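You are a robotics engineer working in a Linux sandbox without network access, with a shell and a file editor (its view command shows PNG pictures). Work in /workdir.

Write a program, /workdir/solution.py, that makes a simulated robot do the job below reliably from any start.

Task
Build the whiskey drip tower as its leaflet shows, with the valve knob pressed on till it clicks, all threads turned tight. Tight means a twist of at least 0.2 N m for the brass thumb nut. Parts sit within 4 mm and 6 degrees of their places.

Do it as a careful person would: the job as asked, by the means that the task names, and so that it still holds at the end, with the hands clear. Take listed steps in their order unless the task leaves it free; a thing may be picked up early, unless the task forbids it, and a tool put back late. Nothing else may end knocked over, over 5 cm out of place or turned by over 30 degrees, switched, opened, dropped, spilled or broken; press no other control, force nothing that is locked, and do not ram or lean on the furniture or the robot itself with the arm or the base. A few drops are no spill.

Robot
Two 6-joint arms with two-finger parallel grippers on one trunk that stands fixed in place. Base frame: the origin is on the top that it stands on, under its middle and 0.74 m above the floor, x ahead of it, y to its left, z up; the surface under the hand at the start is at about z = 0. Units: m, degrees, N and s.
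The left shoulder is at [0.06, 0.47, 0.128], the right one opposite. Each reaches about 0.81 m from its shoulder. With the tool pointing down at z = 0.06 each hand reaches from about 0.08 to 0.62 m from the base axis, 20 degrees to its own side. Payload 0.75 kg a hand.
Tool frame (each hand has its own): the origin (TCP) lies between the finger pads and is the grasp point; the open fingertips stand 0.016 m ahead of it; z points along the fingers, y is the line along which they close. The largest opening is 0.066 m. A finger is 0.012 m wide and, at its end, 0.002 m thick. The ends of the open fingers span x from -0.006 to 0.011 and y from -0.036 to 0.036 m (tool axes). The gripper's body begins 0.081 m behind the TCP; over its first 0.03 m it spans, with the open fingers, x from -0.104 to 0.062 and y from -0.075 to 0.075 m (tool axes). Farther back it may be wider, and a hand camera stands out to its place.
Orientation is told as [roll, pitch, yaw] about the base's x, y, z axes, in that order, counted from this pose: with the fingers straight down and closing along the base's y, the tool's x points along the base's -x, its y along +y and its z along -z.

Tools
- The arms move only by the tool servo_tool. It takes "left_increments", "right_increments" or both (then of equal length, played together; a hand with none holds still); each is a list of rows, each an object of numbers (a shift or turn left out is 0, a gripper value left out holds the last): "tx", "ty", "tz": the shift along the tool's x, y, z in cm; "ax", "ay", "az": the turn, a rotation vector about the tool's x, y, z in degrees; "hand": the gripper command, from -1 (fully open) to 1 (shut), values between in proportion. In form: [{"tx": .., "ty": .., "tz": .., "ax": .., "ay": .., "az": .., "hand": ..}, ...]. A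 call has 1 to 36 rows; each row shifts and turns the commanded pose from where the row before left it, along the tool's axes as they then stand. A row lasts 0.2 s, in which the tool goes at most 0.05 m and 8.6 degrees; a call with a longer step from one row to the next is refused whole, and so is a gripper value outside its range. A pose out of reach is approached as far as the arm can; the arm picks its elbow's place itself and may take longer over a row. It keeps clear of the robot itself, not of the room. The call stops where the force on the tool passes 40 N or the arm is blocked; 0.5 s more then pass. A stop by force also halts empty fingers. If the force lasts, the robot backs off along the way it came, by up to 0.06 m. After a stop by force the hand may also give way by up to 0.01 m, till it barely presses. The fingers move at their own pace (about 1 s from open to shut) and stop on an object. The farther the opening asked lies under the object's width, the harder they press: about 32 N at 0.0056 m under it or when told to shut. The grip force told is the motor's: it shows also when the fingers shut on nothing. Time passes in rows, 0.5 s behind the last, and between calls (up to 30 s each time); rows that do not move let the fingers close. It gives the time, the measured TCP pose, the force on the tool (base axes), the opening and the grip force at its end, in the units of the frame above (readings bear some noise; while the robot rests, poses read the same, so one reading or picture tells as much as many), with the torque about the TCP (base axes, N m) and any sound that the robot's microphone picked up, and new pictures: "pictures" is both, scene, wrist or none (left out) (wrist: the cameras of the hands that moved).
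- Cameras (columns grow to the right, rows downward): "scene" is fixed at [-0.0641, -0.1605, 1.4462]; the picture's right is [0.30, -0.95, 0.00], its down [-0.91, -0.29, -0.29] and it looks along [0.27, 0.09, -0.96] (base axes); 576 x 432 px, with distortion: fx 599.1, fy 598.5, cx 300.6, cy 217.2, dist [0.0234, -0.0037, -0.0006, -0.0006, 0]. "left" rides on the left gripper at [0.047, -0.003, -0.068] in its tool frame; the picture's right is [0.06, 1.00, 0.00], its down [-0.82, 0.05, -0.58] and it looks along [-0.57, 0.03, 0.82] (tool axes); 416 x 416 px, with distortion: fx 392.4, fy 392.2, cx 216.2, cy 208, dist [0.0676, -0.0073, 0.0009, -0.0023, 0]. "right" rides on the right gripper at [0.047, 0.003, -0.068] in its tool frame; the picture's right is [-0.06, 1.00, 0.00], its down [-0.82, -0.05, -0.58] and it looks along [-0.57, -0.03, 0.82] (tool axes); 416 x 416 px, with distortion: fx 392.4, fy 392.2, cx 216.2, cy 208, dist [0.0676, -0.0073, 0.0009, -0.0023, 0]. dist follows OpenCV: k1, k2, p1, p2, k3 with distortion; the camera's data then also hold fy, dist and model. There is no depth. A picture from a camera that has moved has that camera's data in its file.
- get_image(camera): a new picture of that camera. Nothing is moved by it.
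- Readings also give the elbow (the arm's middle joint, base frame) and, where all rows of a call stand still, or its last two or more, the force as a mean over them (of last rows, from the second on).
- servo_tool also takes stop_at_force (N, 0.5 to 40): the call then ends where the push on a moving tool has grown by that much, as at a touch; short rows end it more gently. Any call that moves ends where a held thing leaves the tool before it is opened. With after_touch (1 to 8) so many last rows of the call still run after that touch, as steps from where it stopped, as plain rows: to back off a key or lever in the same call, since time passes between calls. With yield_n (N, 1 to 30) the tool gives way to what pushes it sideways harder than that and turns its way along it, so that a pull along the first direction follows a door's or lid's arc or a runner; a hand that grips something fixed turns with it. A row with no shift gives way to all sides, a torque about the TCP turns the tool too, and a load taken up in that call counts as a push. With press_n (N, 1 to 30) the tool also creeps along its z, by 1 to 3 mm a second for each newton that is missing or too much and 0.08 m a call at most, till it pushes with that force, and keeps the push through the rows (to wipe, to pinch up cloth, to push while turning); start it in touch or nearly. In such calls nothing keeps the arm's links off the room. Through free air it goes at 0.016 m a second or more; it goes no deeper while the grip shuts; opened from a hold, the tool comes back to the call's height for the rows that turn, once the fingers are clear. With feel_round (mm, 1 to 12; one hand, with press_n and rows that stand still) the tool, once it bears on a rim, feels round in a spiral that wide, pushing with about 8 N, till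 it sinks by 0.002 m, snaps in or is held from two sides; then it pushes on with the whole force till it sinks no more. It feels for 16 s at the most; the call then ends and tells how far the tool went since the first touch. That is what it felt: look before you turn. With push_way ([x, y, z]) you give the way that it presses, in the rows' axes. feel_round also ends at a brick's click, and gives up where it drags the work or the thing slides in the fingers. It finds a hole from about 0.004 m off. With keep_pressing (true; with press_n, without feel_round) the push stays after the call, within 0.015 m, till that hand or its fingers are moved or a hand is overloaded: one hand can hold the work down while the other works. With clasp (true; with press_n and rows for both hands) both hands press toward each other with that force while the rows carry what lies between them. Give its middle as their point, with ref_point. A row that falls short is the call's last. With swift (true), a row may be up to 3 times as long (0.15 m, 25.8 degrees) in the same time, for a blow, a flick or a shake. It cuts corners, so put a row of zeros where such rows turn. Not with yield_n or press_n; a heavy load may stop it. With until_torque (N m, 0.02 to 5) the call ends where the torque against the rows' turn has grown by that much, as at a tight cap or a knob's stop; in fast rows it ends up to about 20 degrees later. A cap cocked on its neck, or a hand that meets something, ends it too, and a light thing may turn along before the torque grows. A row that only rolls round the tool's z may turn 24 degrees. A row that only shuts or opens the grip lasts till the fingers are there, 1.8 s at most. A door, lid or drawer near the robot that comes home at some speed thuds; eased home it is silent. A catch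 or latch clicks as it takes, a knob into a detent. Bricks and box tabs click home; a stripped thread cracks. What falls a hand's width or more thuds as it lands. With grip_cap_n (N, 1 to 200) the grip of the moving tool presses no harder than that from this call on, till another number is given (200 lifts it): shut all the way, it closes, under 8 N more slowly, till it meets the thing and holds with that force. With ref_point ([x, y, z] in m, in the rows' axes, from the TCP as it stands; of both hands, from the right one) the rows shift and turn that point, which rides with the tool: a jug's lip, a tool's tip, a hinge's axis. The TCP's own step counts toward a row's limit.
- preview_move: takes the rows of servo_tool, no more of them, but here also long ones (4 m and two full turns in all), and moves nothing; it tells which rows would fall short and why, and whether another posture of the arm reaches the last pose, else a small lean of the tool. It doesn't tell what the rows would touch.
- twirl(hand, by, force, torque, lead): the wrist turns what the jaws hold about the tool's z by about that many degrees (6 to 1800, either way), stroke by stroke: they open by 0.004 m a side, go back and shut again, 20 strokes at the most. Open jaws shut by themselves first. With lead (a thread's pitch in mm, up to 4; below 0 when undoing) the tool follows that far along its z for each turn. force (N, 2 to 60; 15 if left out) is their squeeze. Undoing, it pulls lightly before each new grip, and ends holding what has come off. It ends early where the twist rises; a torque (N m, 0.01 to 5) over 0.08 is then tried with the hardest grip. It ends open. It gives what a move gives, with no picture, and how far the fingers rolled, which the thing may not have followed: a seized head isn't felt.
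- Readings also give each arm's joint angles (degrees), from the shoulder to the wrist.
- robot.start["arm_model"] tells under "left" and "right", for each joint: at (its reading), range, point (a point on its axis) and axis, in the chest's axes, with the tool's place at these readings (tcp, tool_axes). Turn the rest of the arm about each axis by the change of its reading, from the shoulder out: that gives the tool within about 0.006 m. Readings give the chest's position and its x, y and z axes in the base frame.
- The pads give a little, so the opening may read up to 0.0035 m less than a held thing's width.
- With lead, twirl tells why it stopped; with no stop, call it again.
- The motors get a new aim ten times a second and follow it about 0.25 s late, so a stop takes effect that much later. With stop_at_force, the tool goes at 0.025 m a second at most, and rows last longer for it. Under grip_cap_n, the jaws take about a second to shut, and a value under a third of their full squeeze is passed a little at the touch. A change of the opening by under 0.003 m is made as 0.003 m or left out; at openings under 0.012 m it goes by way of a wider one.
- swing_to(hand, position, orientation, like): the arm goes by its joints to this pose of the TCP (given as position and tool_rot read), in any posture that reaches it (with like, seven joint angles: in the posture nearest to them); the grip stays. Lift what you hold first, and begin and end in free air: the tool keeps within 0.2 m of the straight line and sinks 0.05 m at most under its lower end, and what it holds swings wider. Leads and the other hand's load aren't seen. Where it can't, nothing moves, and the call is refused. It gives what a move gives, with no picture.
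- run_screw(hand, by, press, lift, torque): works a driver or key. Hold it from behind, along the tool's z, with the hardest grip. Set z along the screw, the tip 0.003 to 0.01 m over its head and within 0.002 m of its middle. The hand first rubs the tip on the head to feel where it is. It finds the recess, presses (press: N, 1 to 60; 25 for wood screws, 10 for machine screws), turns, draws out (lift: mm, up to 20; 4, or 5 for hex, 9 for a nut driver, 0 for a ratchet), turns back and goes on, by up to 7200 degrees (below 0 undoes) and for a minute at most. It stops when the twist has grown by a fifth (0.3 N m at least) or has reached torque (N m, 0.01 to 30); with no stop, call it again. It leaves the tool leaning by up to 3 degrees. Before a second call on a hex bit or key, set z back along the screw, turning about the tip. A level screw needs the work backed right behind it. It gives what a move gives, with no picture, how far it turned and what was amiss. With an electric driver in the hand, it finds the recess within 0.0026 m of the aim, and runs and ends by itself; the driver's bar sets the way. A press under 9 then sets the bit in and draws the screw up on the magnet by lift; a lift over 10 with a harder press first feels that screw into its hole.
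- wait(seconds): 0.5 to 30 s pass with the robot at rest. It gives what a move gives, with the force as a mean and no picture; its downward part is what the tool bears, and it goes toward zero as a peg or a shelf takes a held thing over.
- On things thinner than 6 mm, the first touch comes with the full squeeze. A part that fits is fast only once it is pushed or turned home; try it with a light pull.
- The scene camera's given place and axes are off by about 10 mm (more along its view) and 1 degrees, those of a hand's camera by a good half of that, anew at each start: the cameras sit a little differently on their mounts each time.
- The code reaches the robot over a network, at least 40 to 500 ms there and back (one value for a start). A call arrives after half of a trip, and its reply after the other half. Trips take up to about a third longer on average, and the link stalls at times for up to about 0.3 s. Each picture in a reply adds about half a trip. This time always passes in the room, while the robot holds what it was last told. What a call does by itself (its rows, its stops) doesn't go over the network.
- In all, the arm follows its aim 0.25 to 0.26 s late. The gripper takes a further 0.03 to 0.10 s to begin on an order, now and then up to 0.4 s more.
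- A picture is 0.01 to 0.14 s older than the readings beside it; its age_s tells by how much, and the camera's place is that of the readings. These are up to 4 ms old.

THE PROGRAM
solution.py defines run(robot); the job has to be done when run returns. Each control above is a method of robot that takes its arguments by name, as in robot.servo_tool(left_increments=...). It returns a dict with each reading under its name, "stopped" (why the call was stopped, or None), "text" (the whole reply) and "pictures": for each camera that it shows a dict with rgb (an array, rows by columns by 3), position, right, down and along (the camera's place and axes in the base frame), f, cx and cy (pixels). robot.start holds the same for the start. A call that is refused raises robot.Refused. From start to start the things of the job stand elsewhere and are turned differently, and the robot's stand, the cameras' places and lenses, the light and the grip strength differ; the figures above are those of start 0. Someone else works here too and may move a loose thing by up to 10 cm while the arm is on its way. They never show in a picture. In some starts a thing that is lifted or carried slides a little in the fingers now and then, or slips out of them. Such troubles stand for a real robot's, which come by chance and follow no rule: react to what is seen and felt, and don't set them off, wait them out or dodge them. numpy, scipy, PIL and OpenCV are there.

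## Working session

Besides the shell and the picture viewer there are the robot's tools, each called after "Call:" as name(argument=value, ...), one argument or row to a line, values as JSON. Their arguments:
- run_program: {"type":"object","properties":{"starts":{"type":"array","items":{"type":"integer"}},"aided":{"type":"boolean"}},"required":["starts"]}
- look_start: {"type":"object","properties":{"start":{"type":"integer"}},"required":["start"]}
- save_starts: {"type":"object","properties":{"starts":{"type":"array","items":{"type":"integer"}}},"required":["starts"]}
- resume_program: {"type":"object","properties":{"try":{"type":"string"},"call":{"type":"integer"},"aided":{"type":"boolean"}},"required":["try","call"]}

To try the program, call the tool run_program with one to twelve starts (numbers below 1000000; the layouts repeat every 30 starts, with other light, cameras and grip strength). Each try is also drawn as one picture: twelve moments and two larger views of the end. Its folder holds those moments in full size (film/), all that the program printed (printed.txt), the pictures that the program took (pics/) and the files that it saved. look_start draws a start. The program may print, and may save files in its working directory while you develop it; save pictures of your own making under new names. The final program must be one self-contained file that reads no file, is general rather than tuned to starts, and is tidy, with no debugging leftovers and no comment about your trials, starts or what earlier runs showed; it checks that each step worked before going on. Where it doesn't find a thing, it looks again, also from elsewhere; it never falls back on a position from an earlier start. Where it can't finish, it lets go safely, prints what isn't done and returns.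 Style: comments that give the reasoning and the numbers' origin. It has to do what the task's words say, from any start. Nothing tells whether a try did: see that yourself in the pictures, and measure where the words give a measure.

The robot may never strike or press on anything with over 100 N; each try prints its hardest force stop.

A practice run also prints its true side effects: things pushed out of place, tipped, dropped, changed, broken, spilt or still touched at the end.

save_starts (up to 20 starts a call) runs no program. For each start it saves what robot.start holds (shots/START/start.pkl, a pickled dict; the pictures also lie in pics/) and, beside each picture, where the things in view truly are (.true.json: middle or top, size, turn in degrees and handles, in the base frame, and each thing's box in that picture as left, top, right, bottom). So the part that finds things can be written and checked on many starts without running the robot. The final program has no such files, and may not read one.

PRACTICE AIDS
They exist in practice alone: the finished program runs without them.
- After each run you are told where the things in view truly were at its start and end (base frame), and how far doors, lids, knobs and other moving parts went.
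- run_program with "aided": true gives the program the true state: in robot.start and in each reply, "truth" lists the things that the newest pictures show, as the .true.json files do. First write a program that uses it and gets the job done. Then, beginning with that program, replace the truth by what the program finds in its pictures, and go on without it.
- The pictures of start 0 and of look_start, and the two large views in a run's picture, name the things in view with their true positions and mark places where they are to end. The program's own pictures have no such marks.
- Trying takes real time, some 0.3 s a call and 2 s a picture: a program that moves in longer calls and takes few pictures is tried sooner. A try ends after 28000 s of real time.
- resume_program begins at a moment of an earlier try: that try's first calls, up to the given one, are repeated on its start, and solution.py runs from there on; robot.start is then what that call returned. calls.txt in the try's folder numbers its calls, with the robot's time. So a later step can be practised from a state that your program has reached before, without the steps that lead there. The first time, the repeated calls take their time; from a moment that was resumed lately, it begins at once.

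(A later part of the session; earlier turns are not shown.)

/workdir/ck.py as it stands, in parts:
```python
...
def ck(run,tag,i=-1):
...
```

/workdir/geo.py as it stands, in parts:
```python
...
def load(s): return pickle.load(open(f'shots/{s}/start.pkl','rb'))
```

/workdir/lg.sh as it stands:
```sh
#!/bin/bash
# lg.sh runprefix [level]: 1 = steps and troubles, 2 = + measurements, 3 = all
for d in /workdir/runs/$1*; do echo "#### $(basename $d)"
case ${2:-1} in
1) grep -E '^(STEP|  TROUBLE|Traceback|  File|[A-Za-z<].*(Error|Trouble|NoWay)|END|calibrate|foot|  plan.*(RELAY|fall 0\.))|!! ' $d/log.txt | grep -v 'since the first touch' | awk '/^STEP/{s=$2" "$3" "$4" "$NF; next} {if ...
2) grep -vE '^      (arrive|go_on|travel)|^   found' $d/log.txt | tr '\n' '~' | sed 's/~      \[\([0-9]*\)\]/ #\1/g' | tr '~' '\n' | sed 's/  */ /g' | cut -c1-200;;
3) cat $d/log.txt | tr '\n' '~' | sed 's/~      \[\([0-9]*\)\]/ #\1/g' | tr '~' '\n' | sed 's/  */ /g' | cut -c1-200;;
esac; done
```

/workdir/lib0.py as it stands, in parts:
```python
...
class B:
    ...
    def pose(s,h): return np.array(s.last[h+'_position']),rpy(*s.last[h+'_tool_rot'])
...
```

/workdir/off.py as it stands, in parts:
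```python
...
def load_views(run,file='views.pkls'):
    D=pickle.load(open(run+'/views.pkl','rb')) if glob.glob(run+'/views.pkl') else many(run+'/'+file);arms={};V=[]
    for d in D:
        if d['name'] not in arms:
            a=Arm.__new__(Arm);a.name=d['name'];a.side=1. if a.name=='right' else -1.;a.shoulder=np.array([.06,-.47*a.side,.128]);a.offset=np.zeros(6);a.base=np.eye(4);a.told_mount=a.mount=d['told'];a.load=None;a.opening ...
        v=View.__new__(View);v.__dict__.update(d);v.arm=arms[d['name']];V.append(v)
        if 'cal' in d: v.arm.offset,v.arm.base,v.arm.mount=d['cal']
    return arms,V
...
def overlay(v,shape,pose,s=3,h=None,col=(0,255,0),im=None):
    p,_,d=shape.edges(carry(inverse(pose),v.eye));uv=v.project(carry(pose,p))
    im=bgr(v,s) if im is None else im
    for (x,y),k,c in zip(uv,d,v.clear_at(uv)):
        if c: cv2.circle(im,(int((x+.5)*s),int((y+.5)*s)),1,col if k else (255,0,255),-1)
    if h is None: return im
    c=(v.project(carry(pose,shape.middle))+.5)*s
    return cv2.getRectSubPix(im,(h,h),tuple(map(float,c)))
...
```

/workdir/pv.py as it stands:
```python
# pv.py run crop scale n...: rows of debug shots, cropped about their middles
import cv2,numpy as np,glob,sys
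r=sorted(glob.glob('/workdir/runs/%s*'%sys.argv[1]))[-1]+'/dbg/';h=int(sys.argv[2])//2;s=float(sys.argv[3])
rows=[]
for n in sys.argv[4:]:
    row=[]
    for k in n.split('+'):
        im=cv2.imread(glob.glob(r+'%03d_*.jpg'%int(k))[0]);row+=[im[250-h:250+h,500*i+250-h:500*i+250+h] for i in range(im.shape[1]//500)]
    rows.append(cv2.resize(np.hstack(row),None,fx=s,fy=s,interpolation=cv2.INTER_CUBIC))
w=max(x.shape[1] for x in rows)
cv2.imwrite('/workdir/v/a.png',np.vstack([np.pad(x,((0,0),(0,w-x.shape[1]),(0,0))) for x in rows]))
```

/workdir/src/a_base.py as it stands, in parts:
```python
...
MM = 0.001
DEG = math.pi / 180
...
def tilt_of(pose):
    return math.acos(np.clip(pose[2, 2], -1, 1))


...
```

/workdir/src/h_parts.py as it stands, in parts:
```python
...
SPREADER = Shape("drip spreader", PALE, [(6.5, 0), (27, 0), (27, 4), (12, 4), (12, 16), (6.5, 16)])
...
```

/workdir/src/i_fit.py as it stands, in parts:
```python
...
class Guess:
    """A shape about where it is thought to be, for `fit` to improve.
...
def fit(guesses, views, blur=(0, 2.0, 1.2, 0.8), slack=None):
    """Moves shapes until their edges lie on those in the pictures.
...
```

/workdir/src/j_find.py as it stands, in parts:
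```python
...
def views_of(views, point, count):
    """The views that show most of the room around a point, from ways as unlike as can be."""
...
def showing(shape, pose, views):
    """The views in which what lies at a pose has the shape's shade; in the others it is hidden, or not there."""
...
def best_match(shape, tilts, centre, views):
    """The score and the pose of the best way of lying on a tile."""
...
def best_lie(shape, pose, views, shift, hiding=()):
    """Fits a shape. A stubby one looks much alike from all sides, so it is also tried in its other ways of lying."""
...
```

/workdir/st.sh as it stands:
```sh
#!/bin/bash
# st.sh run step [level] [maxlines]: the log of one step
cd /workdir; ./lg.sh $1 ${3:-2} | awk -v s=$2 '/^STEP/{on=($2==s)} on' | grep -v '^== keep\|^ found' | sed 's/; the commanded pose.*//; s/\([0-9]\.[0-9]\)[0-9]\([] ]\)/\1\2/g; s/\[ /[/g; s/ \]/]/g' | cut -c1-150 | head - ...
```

```bash
cd /workdir && ./st.sh 047_start126 7 2 80 | tail -22 | cut -c1-140; ./st.sh 047_start126 8 2 200 | grep -v '^STEP\|tower\|press\|in hand\|gripped' | cut -c1-130 | head -44; python3 pv.py 047_start126 300 1 54 53 52 51
```

```text
 inspect [0. 0. 0.] tilt 0.0 score 0.0 #44
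 inspect [-1.2 -1.5 -4.] tilt 1.7 score 0.3 #45
 TROUBLE the spice basket is not on its seat
STEP 7 spice basket t=1067
 tower [-1.0 0.4 0.] yaw 0.1 1180
 inspect [-0. -1.9 -3.9] tilt 1.8 score 0.3 #46
 caught? [1.6 -0.2 7.5] tilt 2.0 score 0.6 #47
 plan basket right lean -80 w 49.4 cost 2.9 fall 0 from [409.9 15.0 129.5] 
 refit [-1.9 -6.4 0.7] z 130.3 tilt 6.0 score 0.5 0.5 #48
 refit [4.1 3.3 -2.2] z 128.1 tilt 4.0 score 0.5 0.7 #49
 gripped 48.4 32.7 [-0.3 1.0 -0.3]
 in hand [0.0 -0.0 -1.6] [-0.0 0.0 0.0] score 0.5 0.5 0 #50
 measure: load-entry [1.8 -0.1 14.0] tilt [0.0 -3.7] seat moved [-1.2 0.5 0.3] scores 0.8 0.3 [76, -100, -20] #51
 tower [-1.2 -0.3 0.] yaw -0.1 1160
 measure: load-entry [1.9 1.2 13.3] tilt [0.0 -4.3] seat moved [-0.3 -0.1 1.] scores 0.8 0.3 [76, -100, -20] #52
 edge [0.0 -0.6 -1.9] F [0.3 -0.1 2.]
 edge [-0.5 0.4 -0.3] F [0.8 0.9 2.3]
 edge [-1.0 1.0 2.1] F [-0.1 -0.7 1.1]
 edge [0.3 -0.0 -0.8] F [-0.5 0.9 2.]
 press [0.3 0.7 -2.2] F [0.6 -0.2 3.7]
 lowered to 0.3
 inspect [0.5 -0.3 0.1] tilt 0.2 score 0.6 #53
 refit [0.3 0.9 -1.8] z 11.5 tilt 179.2 score 0.6 0.6 #54
 plan spreader left lean 64 w 54.0 cost 6.5 fall 0.0 from [556.7 125.9 30.4] ('RELAY', array([192.39, 70. , 25.6]))
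 refit [1.8 -2.3 -3.8] z 26.6 tilt 61.1 score 0.4 0.4 #55
 MOVED
 plan spreader left lean -64 w 24.0 cost 1.0 fall 0 from [514.4 242.1 29.4] 
 refit [1.5 -0.9 -2.0] z 27.4 tilt 56.6 score 0.7 0.7 #56
 refit [-0.6 0.8 2.3] z 29.8 tilt 54.4 score 0.3 0.1 #57
 MOVED
 plan spreader left lean 80 w 24.0 cost 3.0 fall 0 from [518.8 218.4 21.4] 
 refit [-1.1 -0.4 -1.7] z 19.7 tilt 81.5 score 0.7 0.7 #58
 refit [0.2 -0.5 -1.6] z 18.1 tilt 80.2 score 0.3 0.0 #59
 MOVED
 plan spreader left lean 64 w 54.0 cost 28.9 fall 0.0 from [556.6 110.4 25.9] ('RELAY', array([192.39, 70. , 25.6]))
 refit [4.0 3.9 -9.7] z 16.3 tilt 37.8 score 0.3 0.4 #60
 MOVED
 plan spreader left lean 72 w 24.0 cost 1.7 fall 0 from [514.8 227.9 27.1] 
 refit [2.6 1.5 0.9] z 28.1 tilt 83.4 score 0.6 0.6 #61
 refit [-0.2 -1.0 -0.2] z 27.9 tilt 84.5 score 0.3 0.1 #62
 MOVED
 plan spreader left lean -72 w 24.0 cost 1.2 fall 0 from [517.4 269.1 23.7] 
 refit [1.3 -0.1 -5.3] z 18.5 tilt 43.3 score 0.4 0.4 #63
 refit [0.1 0.1 -0.4] z 18.1 tilt 43.8 score 0.2 0.2 #64
 MOVED
 refit [0.1 -0.2 0.1] z 11.6 tilt 179.2 score 0.6 0.6 #65
 refit [4.2 -8.6 -8.3] z 10.3 tilt 75.7 score 0.6 0.4 #66
 plan deck left lean -16 w 43.4 cost 1.4 fall 0.0 from [446.5 234.7 19.8] ('RELAY', array([120., 190., 0.]))
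 refit [-0.3 -0.6 0.5] z 20.4 tilt 0.2 score 0.8 0.8 #67
 refit [0.0 -0.0 0.3] z 20.7 tilt 0.2 score 0.8 0.8 #68
 refit [-0.2 0.2 0.1] z 1.2 tilt 0.3 score 0.8 0.8 #70
 TROUBLE the drip spreader cannot be taken as it has to be
 plan spreader left lean -72 w 24.0 cost 10.3 fall 0 from [447.6 224.6 10.3] 
 refit [-6.9 1.8 -5.3] z 4.9 tilt 20.5 score 0.1 0.1 #71
 MOVED
 plan spreader left lean -44 w 24.0 cost 1.2 fall 0 from [465.8 94.0 24.7] 
 refit [-5.7 1.8 2.5] z 27.2 tilt 59.6 score 0.4 0.4 #72
 refit [-1.3 -2.2 -6.2] z 21.0 tilt 32.9 score 0.4 0.4 #73
 MOVED
 plan spreader left lean -50 w 24.0 cost 1.4 fall 0 from [458.7 93.5 20.9] 
 refit [-3.6 -1.4 -0.5] z 20.4 tilt 43.4 score 0.5 0.5 #74
 TROUBLE the grasp chosen does not suit the drip spreader as it lies
 refit [-0.4 0.1 -0.2] z 11.3 tilt 179.1 score 0.6 0.6 #75
 refit [1.7 -0.5 -1.6] z 18.8 tilt 44.2 score 0.5 0.4 #76
 plan spreader right lean 38 w 54.0 cost 11.3 fall 0.0 from [553.5 -136.4 22.] ('RELAY', array([252.39, -170. , 33.6]))
 refit [-0.6 -2.2 -11.7] z 10.3 tilt 36.8 score 0.5 0.5 #77
```

View /workdir/v/a.png

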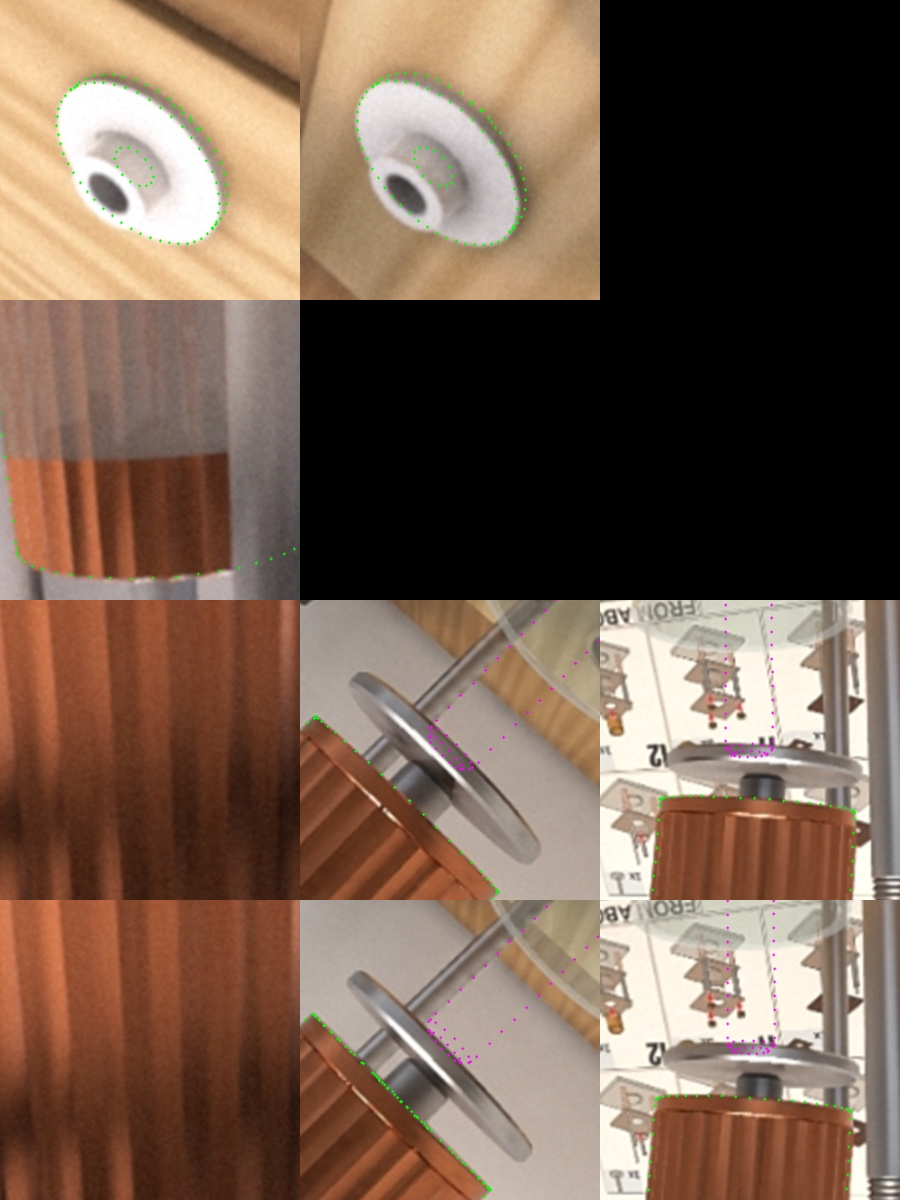

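```bash
cd /workdir && awk '/^STEP 17/{on=1} on' runs/047_start128/log.txt | grep -v 'arrive\|^ *\[' | cut -c1-150 | head -30; cat pv.py; python3 pv.py 047_start128 400 0.75 179+186 180+182
```

```text
STEP 17 valve rod t=3102
  plan rod right lean -50 w 12.0 cost 0.8 fall 0 from [ 489.43 -269.1     9.71] 
   refit [-2.29 -0.32 -0.54] z 9.2 tilt 2.5 score 0.72 0.72
   refit [-2.03  0.23  2.44] z 11.6 tilt 1.2 score 0.70 0.65
      go_on [ 0.07 -0.34  0.67] F [-3.1 -2.7  0.6]
   gripped 10.9 27.8 [ 0.31  0.85 -0.77]
      !! t=3126 stopped in row 4 (right hand): the held thing left the tool; the commanded pose is now the measured one stopped in row 4 (right hand):
  TROUBLE the right arm was stopped: stopped in row 4 (right hand): the held thing left the tool; the commanded pose is now the measured one
== keep trouble 3125.7 cpu 133 real 5793 ['331', '309']
STEP 17 valve rod t=3126
   found valve rod [ 404.66 -380.52   14.81] tilt 98 score 0.44
   tower [-0.14  0.17  0.  ] yaw 0.01 1294
   refit [-3.04 -0.62  0.21] z 15.0 tilt 96.0 score 0.19 0.17
  TROUBLE no free way for the right arm
== keep trouble 3179.6 cpu 164 real 5866 ['331', '309']
STEP 17 valve rod t=3180
   found valve rod [ 452.63 -209.41    1.23] tilt 40 score 0.43
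   tower [ 0.03 -0.29  0.  ] yaw -0.07 1271
  plan rod right lean 50 w 12.0 cost 0.8 fall 0 from [ 452.63 -209.41    1.23] 
   refit [-0.51 -0.07 -0.87] z 0.4 tilt 38.2 score 0.40 0.41
   refit [ 1.38  1.39 -1.54] z -1.2 tilt 38.1 score 0.40 0.47
      go_on [ 0.08 -0.06  0.97] F [-0.1  1.   2.4]
   gripped 0.0 22.0 [-0.28 -0.13 -2.37]
  TROUBLE the fingers did not close on the valve rod as they should
== keep trouble 3256.2 cpu 167 real 5925 ['331', '309']
STEP 17 valve rod t=3256
   found valve rod [329.58 -44.78   4.61] tilt 14 score 0.49
   tower [-0.07  0.06  0.  ] yaw 0.04 1306
  plan rod right lean -64 w 12.0 cost 3.0 fall 0 from [329.58 -44.78   4.61] 
   refit [-1.57  0.43 -0.45] z 4.2 tilt 15.8 score 0.51 0.51
# pv.py run crop scale n...: rows of debug shots, cropped about their middles
import cv2,numpy as np,glob,sys
r=sorted(glob.glob('/workdir/runs/%s*'%sys.argv[1]))[-1]+'/dbg/';h=int(sys.argv[2])//2;s=float(sys.argv[3])
rows=[]
for n in sys.argv[4:]:
    row=[]
    for k in n.split('+'):
        im=cv2.imread(glob.glob(r+'%03d_*.jpg'%int(k))[0]);row+=[im[250-h:250+h,500*i+250-h:500*i+250+h] for i in range(im.shape[1]//500)]
    rows.append(cv2.resize(np.hstack(row),None,fx=s,fy=s,interpolation=cv2.INTER_CUBIC))
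w=max(x.shape[1] for x in rows)
cv2.imwrite('/workdir/v/a.png',np.vstack([np.pad(x,((0,0),(0,w-x.shape[1]),(0,0))) for x in rows]))
```

View /workdir/v/a.png

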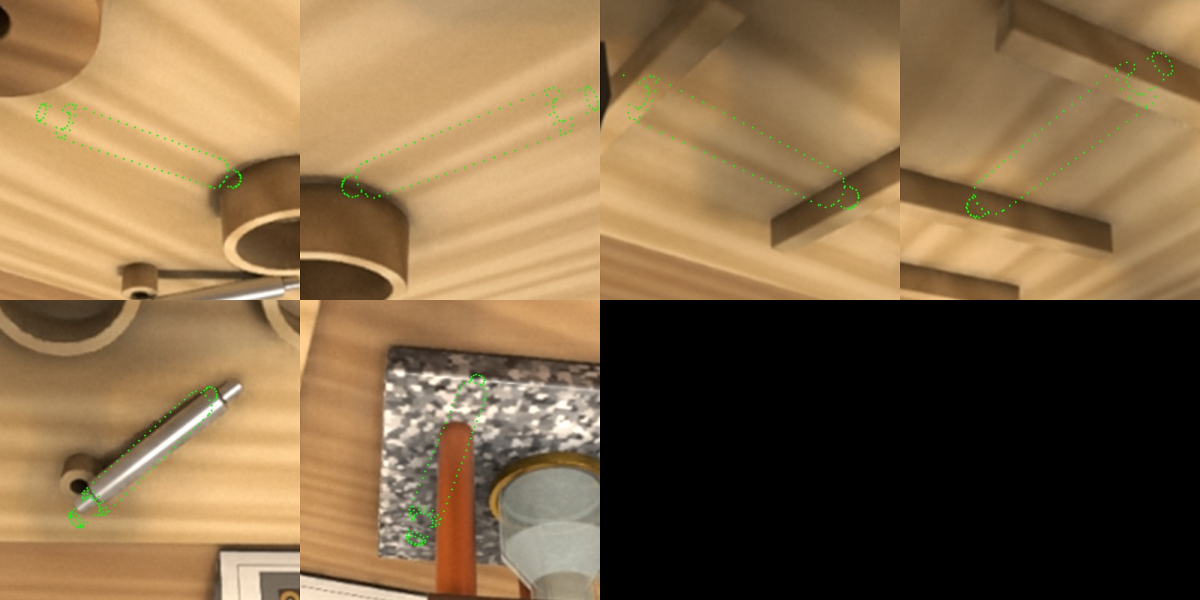

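```bash
cd /workdir && cat src/c_view.py src/g_shape.py; cat t48.py; ls shots | tr '\n' ' '; python3 -c "
import json,glob
f=glob.glob('shots/6/**/*scene*.true.json',recursive=True)[0];d=json.load(open(f));print(f,len(d));print(str(d)[:900])"
```

```text
# ---------------------------------------------------------------- pictures

def told_camera(picture):
    axes = np.array([picture["right"], picture["down"], picture["along"]], float).T
    left, _, right = np.linalg.svd(axes)
    return frame(picture["position"], left @ right)


# The corners of a finger (tool axes; y counts from its pad).
FINGER_CORNERS = np.array([(side * x, y, z) for side in (-1, 1) for x, y, z in (
    (6, 0, 17), (6, 3, 17), (12, 0, 0), (12, 9, 0), (17, 3, -20), (17, 19, -20), (24, 6, -45), (24, 27, -45))]) * MM


EDGE_FLOOR = 0.05   # change of log colour over a pixel; grain and wood texture stay about at this
MAP_RIM = 40        # empty pixels around an edge map, so that a shifted outline never runs off it


class View:
    """A picture of a hand's camera with the lens's distortion taken out, and where it was taken."""

    def __init__(self, picture, arm, joints):
        self.focal = np.array([picture["f"], picture.get("fy", picture["f"])])
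        self.centre = np.array([picture["cx"], picture["cy"]])
        lens = np.array([[self.focal[0], 0, self.centre[0]], [0, self.focal[1], self.centre[1]], [0, 0, 1]])
        self.size = np.array(picture["rgb"].shape[1::-1])
        maps = cv2.initUndistortRectifyMap(lens, np.array(picture.get("dist", np.zeros(5)), float), None,
                                           lens, tuple(self.size), cv2.CV_32FC1)
        self.rgb = cv2.remap(np.asarray(picture["rgb"], np.uint8), *maps, cv2.INTER_CUBIC,
                             borderMode=cv2.BORDER_REPLICATE)
        self.arm, self.joints, self.opening = arm, joints, arm.width
        self.place()

    def place(self):
        self.tool = self.arm.tool_at(self.joints)
        self.pose = self.tool @ self.arm.mount

    @property
    def eye(self):
        return self.pose[:3, 3]

    def project(self, points):
        local = (np.asarray(points, float) - self.eye) @ self.pose[:3, :3]
        return local[..., :2] / np.maximum(local[..., 2:], 1e-3) * self.focal + self.centre

    def bearings(self, pixels):
        """Directions through pixels, in the camera's axes."""
        flat = (np.asarray(pixels, float) - self.centre) / self.focal
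        return np.concatenate([flat, np.ones(flat.shape[:-1] + (1,))], -1)

    def soft(self):
        """Log colours, in which an edge is as strong in shade as in light."""
        return cv2.GaussianBlur(np.log(self.rgb.astype(np.float32) + 20), (0, 0), 0.7)

    def wood(self):
        """The colour of the table, which fills the redder part of any picture."""
        colours = self.soft[::6, ::6].reshape(-1, 3)
        redness = colours[:, 0] - colours[:, 2]
        return np.median(colours[redness > np.percentile(redness, 90) - 0.2], 0)

    def unhidden(self):
        """Where the hand's own fingers are not in the picture."""
        mask = np.ones(self.size[::-1], np.uint8)
        mask[:4] = mask[-4:] = mask[:, :4] = mask[:, -4:] = 0
        for side in (1, -1):
            corners = (FINGER_CORNERS + (0, self.opening / 2, 0)) * (1, side, 1)
            pixels = self.project(carry(self.pose @ inverse(self.arm.mount), corners))
            outline = cv2.convexHull(np.round(np.clip(pixels, -4000, 4000)).astype(np.int32))
            cv2.polylines(cv2.fillConvexPoly(mask, outline, 0), [outline], True, 0, 15)
        return mask > 0

    def edge_maps(self):
        """Half-size maps, one for each of eight directions, of how well a line that way lies on an edge.

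        Edges across the direction count against it, so that speckle and print come out near nothing.
        """
        slopes = np.stack([cv2.Sobel(self.soft, cv2.CV_32F, i, 1 - i, scale=1 / 8) for i in (1, 0)])
        dx, dy = np.take_along_axis(slopes, np.square(slopes).sum(0).argmax(-1)[None, ..., None], -1)[..., 0]
        thin = cv2.Canny((dx * 1e4).astype(np.int16), (dy * 1e4).astype(np.int16), 100, 100, L2gradient=True) > 0
        size = np.hypot(dx, dy)
        strength = np.clip(size / (0.6 * EDGE_FLOOR) - 0.4, 0, 1) * (thin & self.unhidden) / (size ** 2 + 1e-9)
        cosine, sine = (cv2.GaussianBlur(5 * strength * part, (0, 0), 2)[::2, ::2]
                        for part in (dy * dy - dx * dx, -2 * dx * dy))
        angle = np.arange(8)[:, None, None] * math.pi / 4
        maps = np.clip(cosine * np.cos(angle) + sine * np.sin(angle), -0.5, 1)
        return np.pad((100 * maps).astype(np.int8), ((0, 0), (MAP_RIM, MAP_RIM), (MAP_RIM, MAP_RIM)))

    def prepared(self):
        """Works out what copies of this view can share."""
        return self if self.soft.size and self.unhidden.size else None

    def clear_at(self, pixels):
        column, row = np.moveaxis(np.clip(np.round(pixels), 0, self.size - 1).astype(int), -1, 0)
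        return self.unhidden[row, column]

    def shows(self, points):
        """Which points are in the picture. The camera lies between the pads, so they hide nothing else that does."""
        pixels = self.project(points)
        framed = ((pixels > 4) & (pixels < self.size - 5)).all(-1) & ((points - self.eye) @ self.pose[:3, 2] > 0.03)
        gripped = abs((points - self.tool[:3, 3]) @ self.tool[:3, 1]) < self.opening / 2 + 1.5 * MM
        return framed & (self.clear_at(pixels) | gripped)

    def from_above(self, centre, height, half, pitch):
        """The level plane at `height` as seen from straight above: columns along x, rows along y."""
        line = np.arange(-half, half, pitch)
        x, y = np.meshgrid(centre[0] + line, centre[1] + line)
        pixels = self.project(np.stack([x, y, np.full_like(x, height)], -1))
        return sample(self.rgb, pixels, cv2.INTER_CUBIC), self.clear_at(pixels)


def sample(image, pixels, how=cv2.INTER_LINEAR):
    return cv2.remap(image, np.asarray(pixels, np.float32), None, how, borderMode=cv2.BORDER_REPLICATE)


# ---------------------------------------------------------------- the shapes of the parts

class Shape:
    """A part's form in its own axes (origin in the middle of its underside), given in millimetres.

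    `turned` lists (x, y, outline) of round pieces; an outline is a closed loop of (radius, height) that
    runs outward along the underside, up the outside and back. `plate` is (low corner, high corner) of a
    flat piece, and `bores` lists (x, y, radius) of the holes through it. `shade` gives the least and the
    greatest (brightness, redness, yellowness) that it shows, in log colours counted from those of the table.
    """

    GRAIN = 0.25 * MM

    def __init__(self, name, shade, outline=None, turned=(), plate=None, bores=(), glassy=False):
        self.name, self.shade, self.glassy = name, np.array(shade), glassy
        self.turned = [(np.array([x, y, 0]) * MM, np.array(loop, float) * MM)
                       for x, y, loop in ([(0, 0, outline)] if outline else turned)]
        self.plate = None if plate is None else np.array(plate, float) * MM
        self.bores = np.array(bores, float).reshape(-1, 3) * MM
        self.round = plate is None
        self.height = max([loop[:, 1].max() for _, loop in self.turned] + ([] if self.round else [self.plate[1, 2]]))
        self.radius = self.turned[0][1][:, 0].max() if self.round else length(self.plate[1, :2])
        self.middle = np.array([0, 0, self.height / 2])
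        self.sections = []
        for _, loop in self.turned:
            section = np.zeros((loop.max(0) / self.GRAIN + 3).astype(int)[::-1], np.uint8)
            self.sections.append(cv2.fillPoly(section, [np.round(loop / self.GRAIN).astype(np.int32)], 1) > 0)
        self.creases = self.find_creases()

    def find_creases(self):
        """Points, directions and outward normals along all sharp edges."""
        found = []

        def circle(centre, radius, height, outward):
            angle = np.linspace(0, 2 * math.pi, int(np.clip(radius / (0.5 * MM), 14, 48)), endpoint=False)
            ray = np.c_[np.cos(angle), np.sin(angle), 0 * angle]
            found.append((centre + radius * ray + height * UP, np.cross(UP, ray), outward[0] * ray + outward[1] * UP))

        for centre, loop in self.turned:
            ways = unit(np.roll(loop, -1, 0) - loop)
            for (radius, height), way in zip(loop, unit(ways + np.roll(ways, 1, 0))):
                if radius > 0:
                    circle(centre, radius, height, (way[1], -way[0]))
        if not self.round:
            for level, side in zip(self.plate[:, 2], (-0.7, 0.7)):
                for x, y, radius in self.bores:
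                    circle(np.array([x, y, 0]), radius, level, (-0.7, side))
                corners = np.array([(self.plate[i, 0], self.plate[j, 1], level)
                                    for i, j in ((0, 0), (1, 0), (1, 1), (0, 1))])
                for start, end in zip(corners, np.roll(corners, -1, 0)):
                    way = np.tile(unit(end - start), (24, 1))
                    found.append((np.linspace(start, end, 26)[1:-1], way, 0.7 * np.cross(way, UP) + side * UP))
        return [np.vstack(column) for column in zip(*found)]

    def bands(self):
        """(centre, radius, bottom, top) of stacked cylinders that enclose the round pieces."""
        bands = []
        for centre, loop in self.turned:
            for start, end in zip(loop, np.roll(loop, -1, 0)):
                if end[1] > start[1]:
                    marks = np.linspace(start, end, 2 + int(abs(end[0] - start[0]) / (6 * MM)))
                    bands += [(centre, max(a[0], b[0]), a[1], b[1]) for a, b in zip(marks, marks[1:])]
        return bands

    def solids(self, pose):
        return [drum(pose @ frame(centre), *size) for centre, *size in self.bands] + (
            [] if self.round else [block(pose, *self.plate)])

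    def skin(self):
        """Points all over the outside, about a centimetre apart."""
        if not self.round:
            x, y = np.meshgrid(*(np.linspace(low, high, 12) for low, high in self.plate.T[:2]))
            return np.c_[x.ravel(), y.ravel(), np.full(x.size, self.plate[:, 2].mean())]
        return np.array([(radius * math.cos(angle), radius * math.sin(angle), height)
                         for _, radius, bottom, top in self.bands
                         for height in np.linspace(bottom, top, 2 + int((top - bottom) / 0.016))
                         for angle in np.linspace(0, 2 * math.pi, 4 + int(radius / 0.004), endpoint=False)])

    def balls(self, pose):
        return np.c_[carry(pose, self.skin), np.full(len(self.skin), 2 * MM)]

    def contains(self, points):
        inside = np.zeros(points.shape[:-1], bool)
        for (centre, _), section in zip(self.turned, self.sections):
            radius = np.hypot(points[..., 0] - centre[0], points[..., 1] - centre[1])
            inside |= section[np.clip(np.round(points[..., 2] / self.GRAIN), -1, section.shape[0] - 1).astype(int),
                              np.minimum(np.round(radius / self.GRAIN), section.shape[1] - 1).astype(int)]
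        if not self.round:
            solid = ((points > self.plate[0]) & (points < self.plate[1])).all(-1)
            for x, y, radius in self.bores:
                solid &= np.hypot(points[..., 0] - x, points[..., 1] - y) > radius
            inside |= solid
        return inside

    def edges(self, eye):
        """Points and directions of the creases and outlines seen from `eye`, and which are seen directly."""
        found = [self.creases]
        for centre, loop in self.turned:
            to_eye = eye - centre
            for start, end in zip(loop, np.roll(loop, -1, 0)):
                run = end - start
                if run[1] < 2.5 * MM:
                    continue
                # A wall's outline lies where its normal is square to the line of sight.
                cosine = (start[0] + run[0] / run[1] * (to_eye[2] - start[1])) / (length(to_eye[:2]) + 1e-9)
                if abs(cosine) > 0.98:
                    continue
                count = int(np.clip(length(run) / (3.5 * MM), 2, 70))
                along = start + (np.arange(count)[:, None] + 0.5) / count * run
                for angle in math.atan2(to_eye[1], to_eye[0]) + np.array([-1, 1]) * math.acos(cosine):
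                    ray = np.array([math.cos(angle), math.sin(angle), 0])
                    way = np.tile(unit(run[0] * ray + run[1] * UP), (count, 1))
                    found.append((centre + along[:, :1] * ray + along[:, 1:] * UP, way, np.tile(ray, (count, 1))))
        points, ways, outward = (np.vstack(column) for column in zip(*found))
        steps = np.arange(0.5, min(2 * self.radius + self.height, 0.09) / MM, 1.8)[:, None, None] * MM
        direct = ~self.contains(points + 0.6 * MM * outward + steps * unit(eye - points)).any(0)
        shown = direct | self.glassy
        return points[shown], ways[shown], direct[shown]


class Part:
    def __init__(self, shape, pose):
        self.shape, self.pose = shape, pose
        self.fitted = False     # whether it is in its place in the tower
        self.astray = False     # whether it has left the place where it was last known

    @property
    def middle(self):
        return carry(self.pose, self.shape.middle)
from ck import *
import off
rows=[]
for r in sys.argv[2:]:
    b,_=ck(r,'done',0);ar,V=load_views('runs/'+r,'later.pkl') if r[:3]=='046' else (None,None)
    for tag in dict.fromkeys(v.tag for v in V):
        W=[v for v in V if v.tag==tag];sh=SHAPES[' '.join(tag.split()[1:-1])];T=float(tag.split()[-1])
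        fs=sorted((float(f.split('_')[-1][:-4]),f.split('/')[-1].split('_')[1]) for f in glob.glob('runs/%s/ck_*'%r));k=[x for x in fs if x[0]<T][-1]
        b,_=ck(r,k[1],[x for x in fs if x[1]==k[1]].index(k))
        c=np.mean([v.eye+v.pose[:3,2]*(v.eye[2]-.1)/-v.pose[2,2] for v in W],0)
        known=[p for p in b.room.known() if p.fitted or p.shape is not sh];L=[];off.say=lambda *a:L.append(a);t=time.time()
        F=find_parts([sh],W,resting_places(b.room,c[:2]-.15,c[:2]+.16),known)
        print(r,tag,c[:2],[(l[2],l[3]) for l in L],'%.0fs'%(time.time()-t),flush=True)
        for p in F:
            if sh in STUBBY: rows.append(np.hstack([overlay(v,sh,p.pose,3,180) for v in (views_of(W,p.middle,4)*4)[:4]]))
cv2.imwrite(sys.argv[1],np.vstack(rows))
0 1 10 11 12 13 14 15 16 17 18 19 2 20 21 22 23 24 25 26 27 28 29 3 30 31 32 33 34 35 36 37 38 39 4 5 6 7 8 9 shots/6/pics/000_scene.true.json 2
{'time_s': 0.0, 'things': [{'name': 'tower foot', 'centre': [0.411, 0.016, 0.125], 'size': [0.18, 0.16, 0.25], 'yaw': -77.0, 'tilt': 0, 'foot_top_z': [0.0, 0.25], 'box': [253, 130, 335, 230]}, {'name': 'catch flask', 'centre': [0.2, 0.033, 0.034], 'size': [0.056, 0.056, 0.068], 'yaw': 88.0, 'tilt': 0, 'foot_top_z': [0.0, 0.068], 'box': [241, 250, 265, 276]}, {'name': 'short copper spacer', 'centre': [0.269, 0.194, 0.052], 'size': [0.016, 0.016, 0.088], 'yaw': -90.0, 'tilt': 0, 'foot_top_z': [0.008, 0.096], 'box': [199, 200, 211, 218]}, {'name': 'long black spacer', 'centre': [0.319, 0.219, 0.062], 'size': [0.016, 0.016, 0.108], 'yaw': -90.0, 'tilt': 0, 'foot_top_z': [0.008, 0.116], 'box': [198, 175, 211, 198]}, {'name': 'short copper spacer', 'centre': [0.269, 0.244, 0.052], 'size': [0.016, 0.016, 0.088], 'yaw': -90.0, 'tilt': 0, 'foot_top_z': [0.008, 0.096], 'box': [180, 191, 194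, 211]}
```

```bash
cd /workdir && grep 'found' runs/047_start126/log.txt | head -24 | cut -c1-100 | tail -8; cat t47.py ck.py; python3 - <<'E'
import json,glob
for s in range(30):
    T={}
    for f in glob.glob('shots/%d/pics/*.true.json'%s):
        for t in json.load(open(f))['things']: T[(t['name'],tuple(t.get('centre',t.get('top',()))))]=t
    print(s,len(T),[(k[0].split()[-1],t['tilt']) for k,t in T.items() if t.get('tilt',0)>3 and 'leaf' not in k[0]])
E
```

```text
   found long black spacer [321.11 320.26  10.08] tilt 0 score 0.61
   found short copper spacer [270.57 295.25   8.  ] tilt 0 score 0.59
   found clear spice jar [ 298.85 -439.2     1.09] tilt 0 score 0.58
   found catch flask [202.53  32.89   0.32] tilt 1 score 0.56
   found valve rod in its holder [ 492.39 -270.6     8.22] tilt 0 score 0.55
   found amber whiskey tank [ 487.24 -298.84   36.66] tilt 89 score 0.49
   found drip spreader [556.77 125.99  30.42] tilt 87 score 0.56
   found drip spreader [514.49 242.19  29.47] tilt 81 score 0.61
from ck import *
out={}
for r in sys.argv[2:]:
    b,_=ck(r,'done',0);arms,V=load_views('runs/'+r);old=b.room.parts;b.room.parts=[b.foot];t=time.time()
    if r[:3]=='040':
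        for a in b.arms: x=arms[a.name];x.offset,x.base,x.mount=a.offset,a.base,a.mount
        for v in V: v.place()
    import off;L=[];off.say=lambda *a:L.append(a)
    F=find_parts(KIT+[STAND]*2,V,resting_places(b.room),b.room.known())
    miss=collections.Counter(KIT)-collections.Counter(p.shape for p in F);o=''
    for p,l in zip(F,L):
        d=min([length(q.middle-p.middle) for q in old if q.shape is p.shape],default=0);s=float(l[-1].split()[-1])
        if d>2.5*MM and p.shape is not STAND or s<.56 or tilt_of(p.pose)>20*DEG: o+=' | %s %s t%.0f s%.2f d%.0f'%(p.shape.name.split()[-1],(p.middle/MM).round(),tilt_of(p.pose)/DEG,s,d/MM)
    print(r,'%.0fs'%(time.time()-t),[m.name for m in miss],o,flush=True);out[r]=[(p.shape.name,p.pose) for p in F]
pickle.dump(out,open(sys.argv[1],'wb'))
from off import *
import __main__
class FakeLink:
    reading={}
def ck(run,tag,i=-1):
    f=sorted(glob.glob('/workdir/runs/%s/ck_%s_*'%(run,tag)),key=lambda f:float(f.split('_')[-1][:-4]))[i]
    class U(pickle.Unpickler):
        def persistent_load(self,k): return FakeLink() if k=='LINK' else STEPS[k] if isinstance(k,int) else SHAPES[k]
        def find_class(self,m,n): return getattr(sys.modules['off'],n) if m.startswith('<') else super().find_class(m,n)
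    Arm.joints=property(lambda s:s.aim);Arm.width=property(lambda s:s.opening)
    b,x=U(open(f,'rb')).load()
    for k,v in dict(failed=[],shaken=False,plan=None,weighed=set()).items(): b.__dict__.setdefault(k,v)
    return b,x
0 16 [('flask', 13)]
1 16 []
2 16 [('filter', 15), ('spreader', 10)]
3 16 [('basket', 14)]
4 16 [('basket', 10)]
5 16 []
6 16 [('filter', 19), ('tank', 90)]
7 16 []
8 16 []
9 16 [('lid', 14)]
10 16 [('spreader', 9)]
11 16 []
12 16 []
13 16 [('basket', 13), ('lid', 14)]
14 16 [('spreader', 13)]
15 16 [('filter', 15)]
16 16 []
17 16 []
18 16 [('filter', 11)]
19 16 [('basket', 16)]
20 16 [('jar', 42)]
21 16 []
22 16 [('filter', 17), ('spreader', 11)]
23 16 []
24 16 []
25 16 []
26 16 [('flask', 11)]
27 16 []
28 16 [('spreader', 13)]
29 16 []
```

```bash
cd /workdir && grep -n 'found drip\|^foot\|STEP 8' runs/047_start126/log.txt | head -8 | cut -c1-100; cat > t54.py <<'E'
from ck import *
b,_=ck('047_start126','done',0);arms,V=load_views('runs/047_start126')
m=np.array([.2885,-.3095,.016]);near=views_of(V,m,8)
s,p=best_match(SPREADER,(0,13),np.r_[m[:2],.004],near[:5]);print(s,p[:3,3],tilt_of(p)/DEG)
sh=showing(SPREADER,p,near)[:6];print(len(sh))
g=fit([Guess(SPREADER,p,3*MM,8*DEG)],sh,(0,2,1.2,.8))[0];print(g.score,g.hits,g.pose[:3,3],tilt_of(g.pose)/DEG)
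h=best_lie(SPREADER,p,sh,3*MM);print(h.score,h.hits,h.pose[:3,3],tilt_of(h.pose)/DEG)
cv2.imwrite('v/a.png',np.vstack([np.hstack([overlay(v,SPREADER,x.pose,2,170) for v in sh]) for x in (g,h)]))
E
python3 t54.py
```

```text
2:   found drip spreader [ 288.31 -309.9    13.38] tilt 178 score 0.73
24:foot [408.89  15.14  -0.02] -77.52560357309703 trays [(array([ 392.68, -271.05]), 0), (array([386
402:STEP 8 drip spreader t=1187
405:   found drip spreader [556.77 125.99  30.42] tilt 87 score 0.56
410:   found drip spreader [514.49 242.19  29.47] tilt 81 score 0.61
417:   found drip spreader [518.89 218.43  21.44] tilt 87 score 0.48
424:   found drip spreader [556.67 110.48  25.98] tilt 86 score 0.51
429:   found drip spreader [514.87 227.95  27.15] tilt 81 score 0.56
0.6129523809523809 [ 0.29 -0.31  0.  ] 0.0
5
0.7165098487068681 498.6908546999802 [ 0.29 -0.31  0.01] 0.6192482925742061
0.8347953214260947 414.05847942734295 [ 0.29 -0.31  0.01] 178.28804908677847
```

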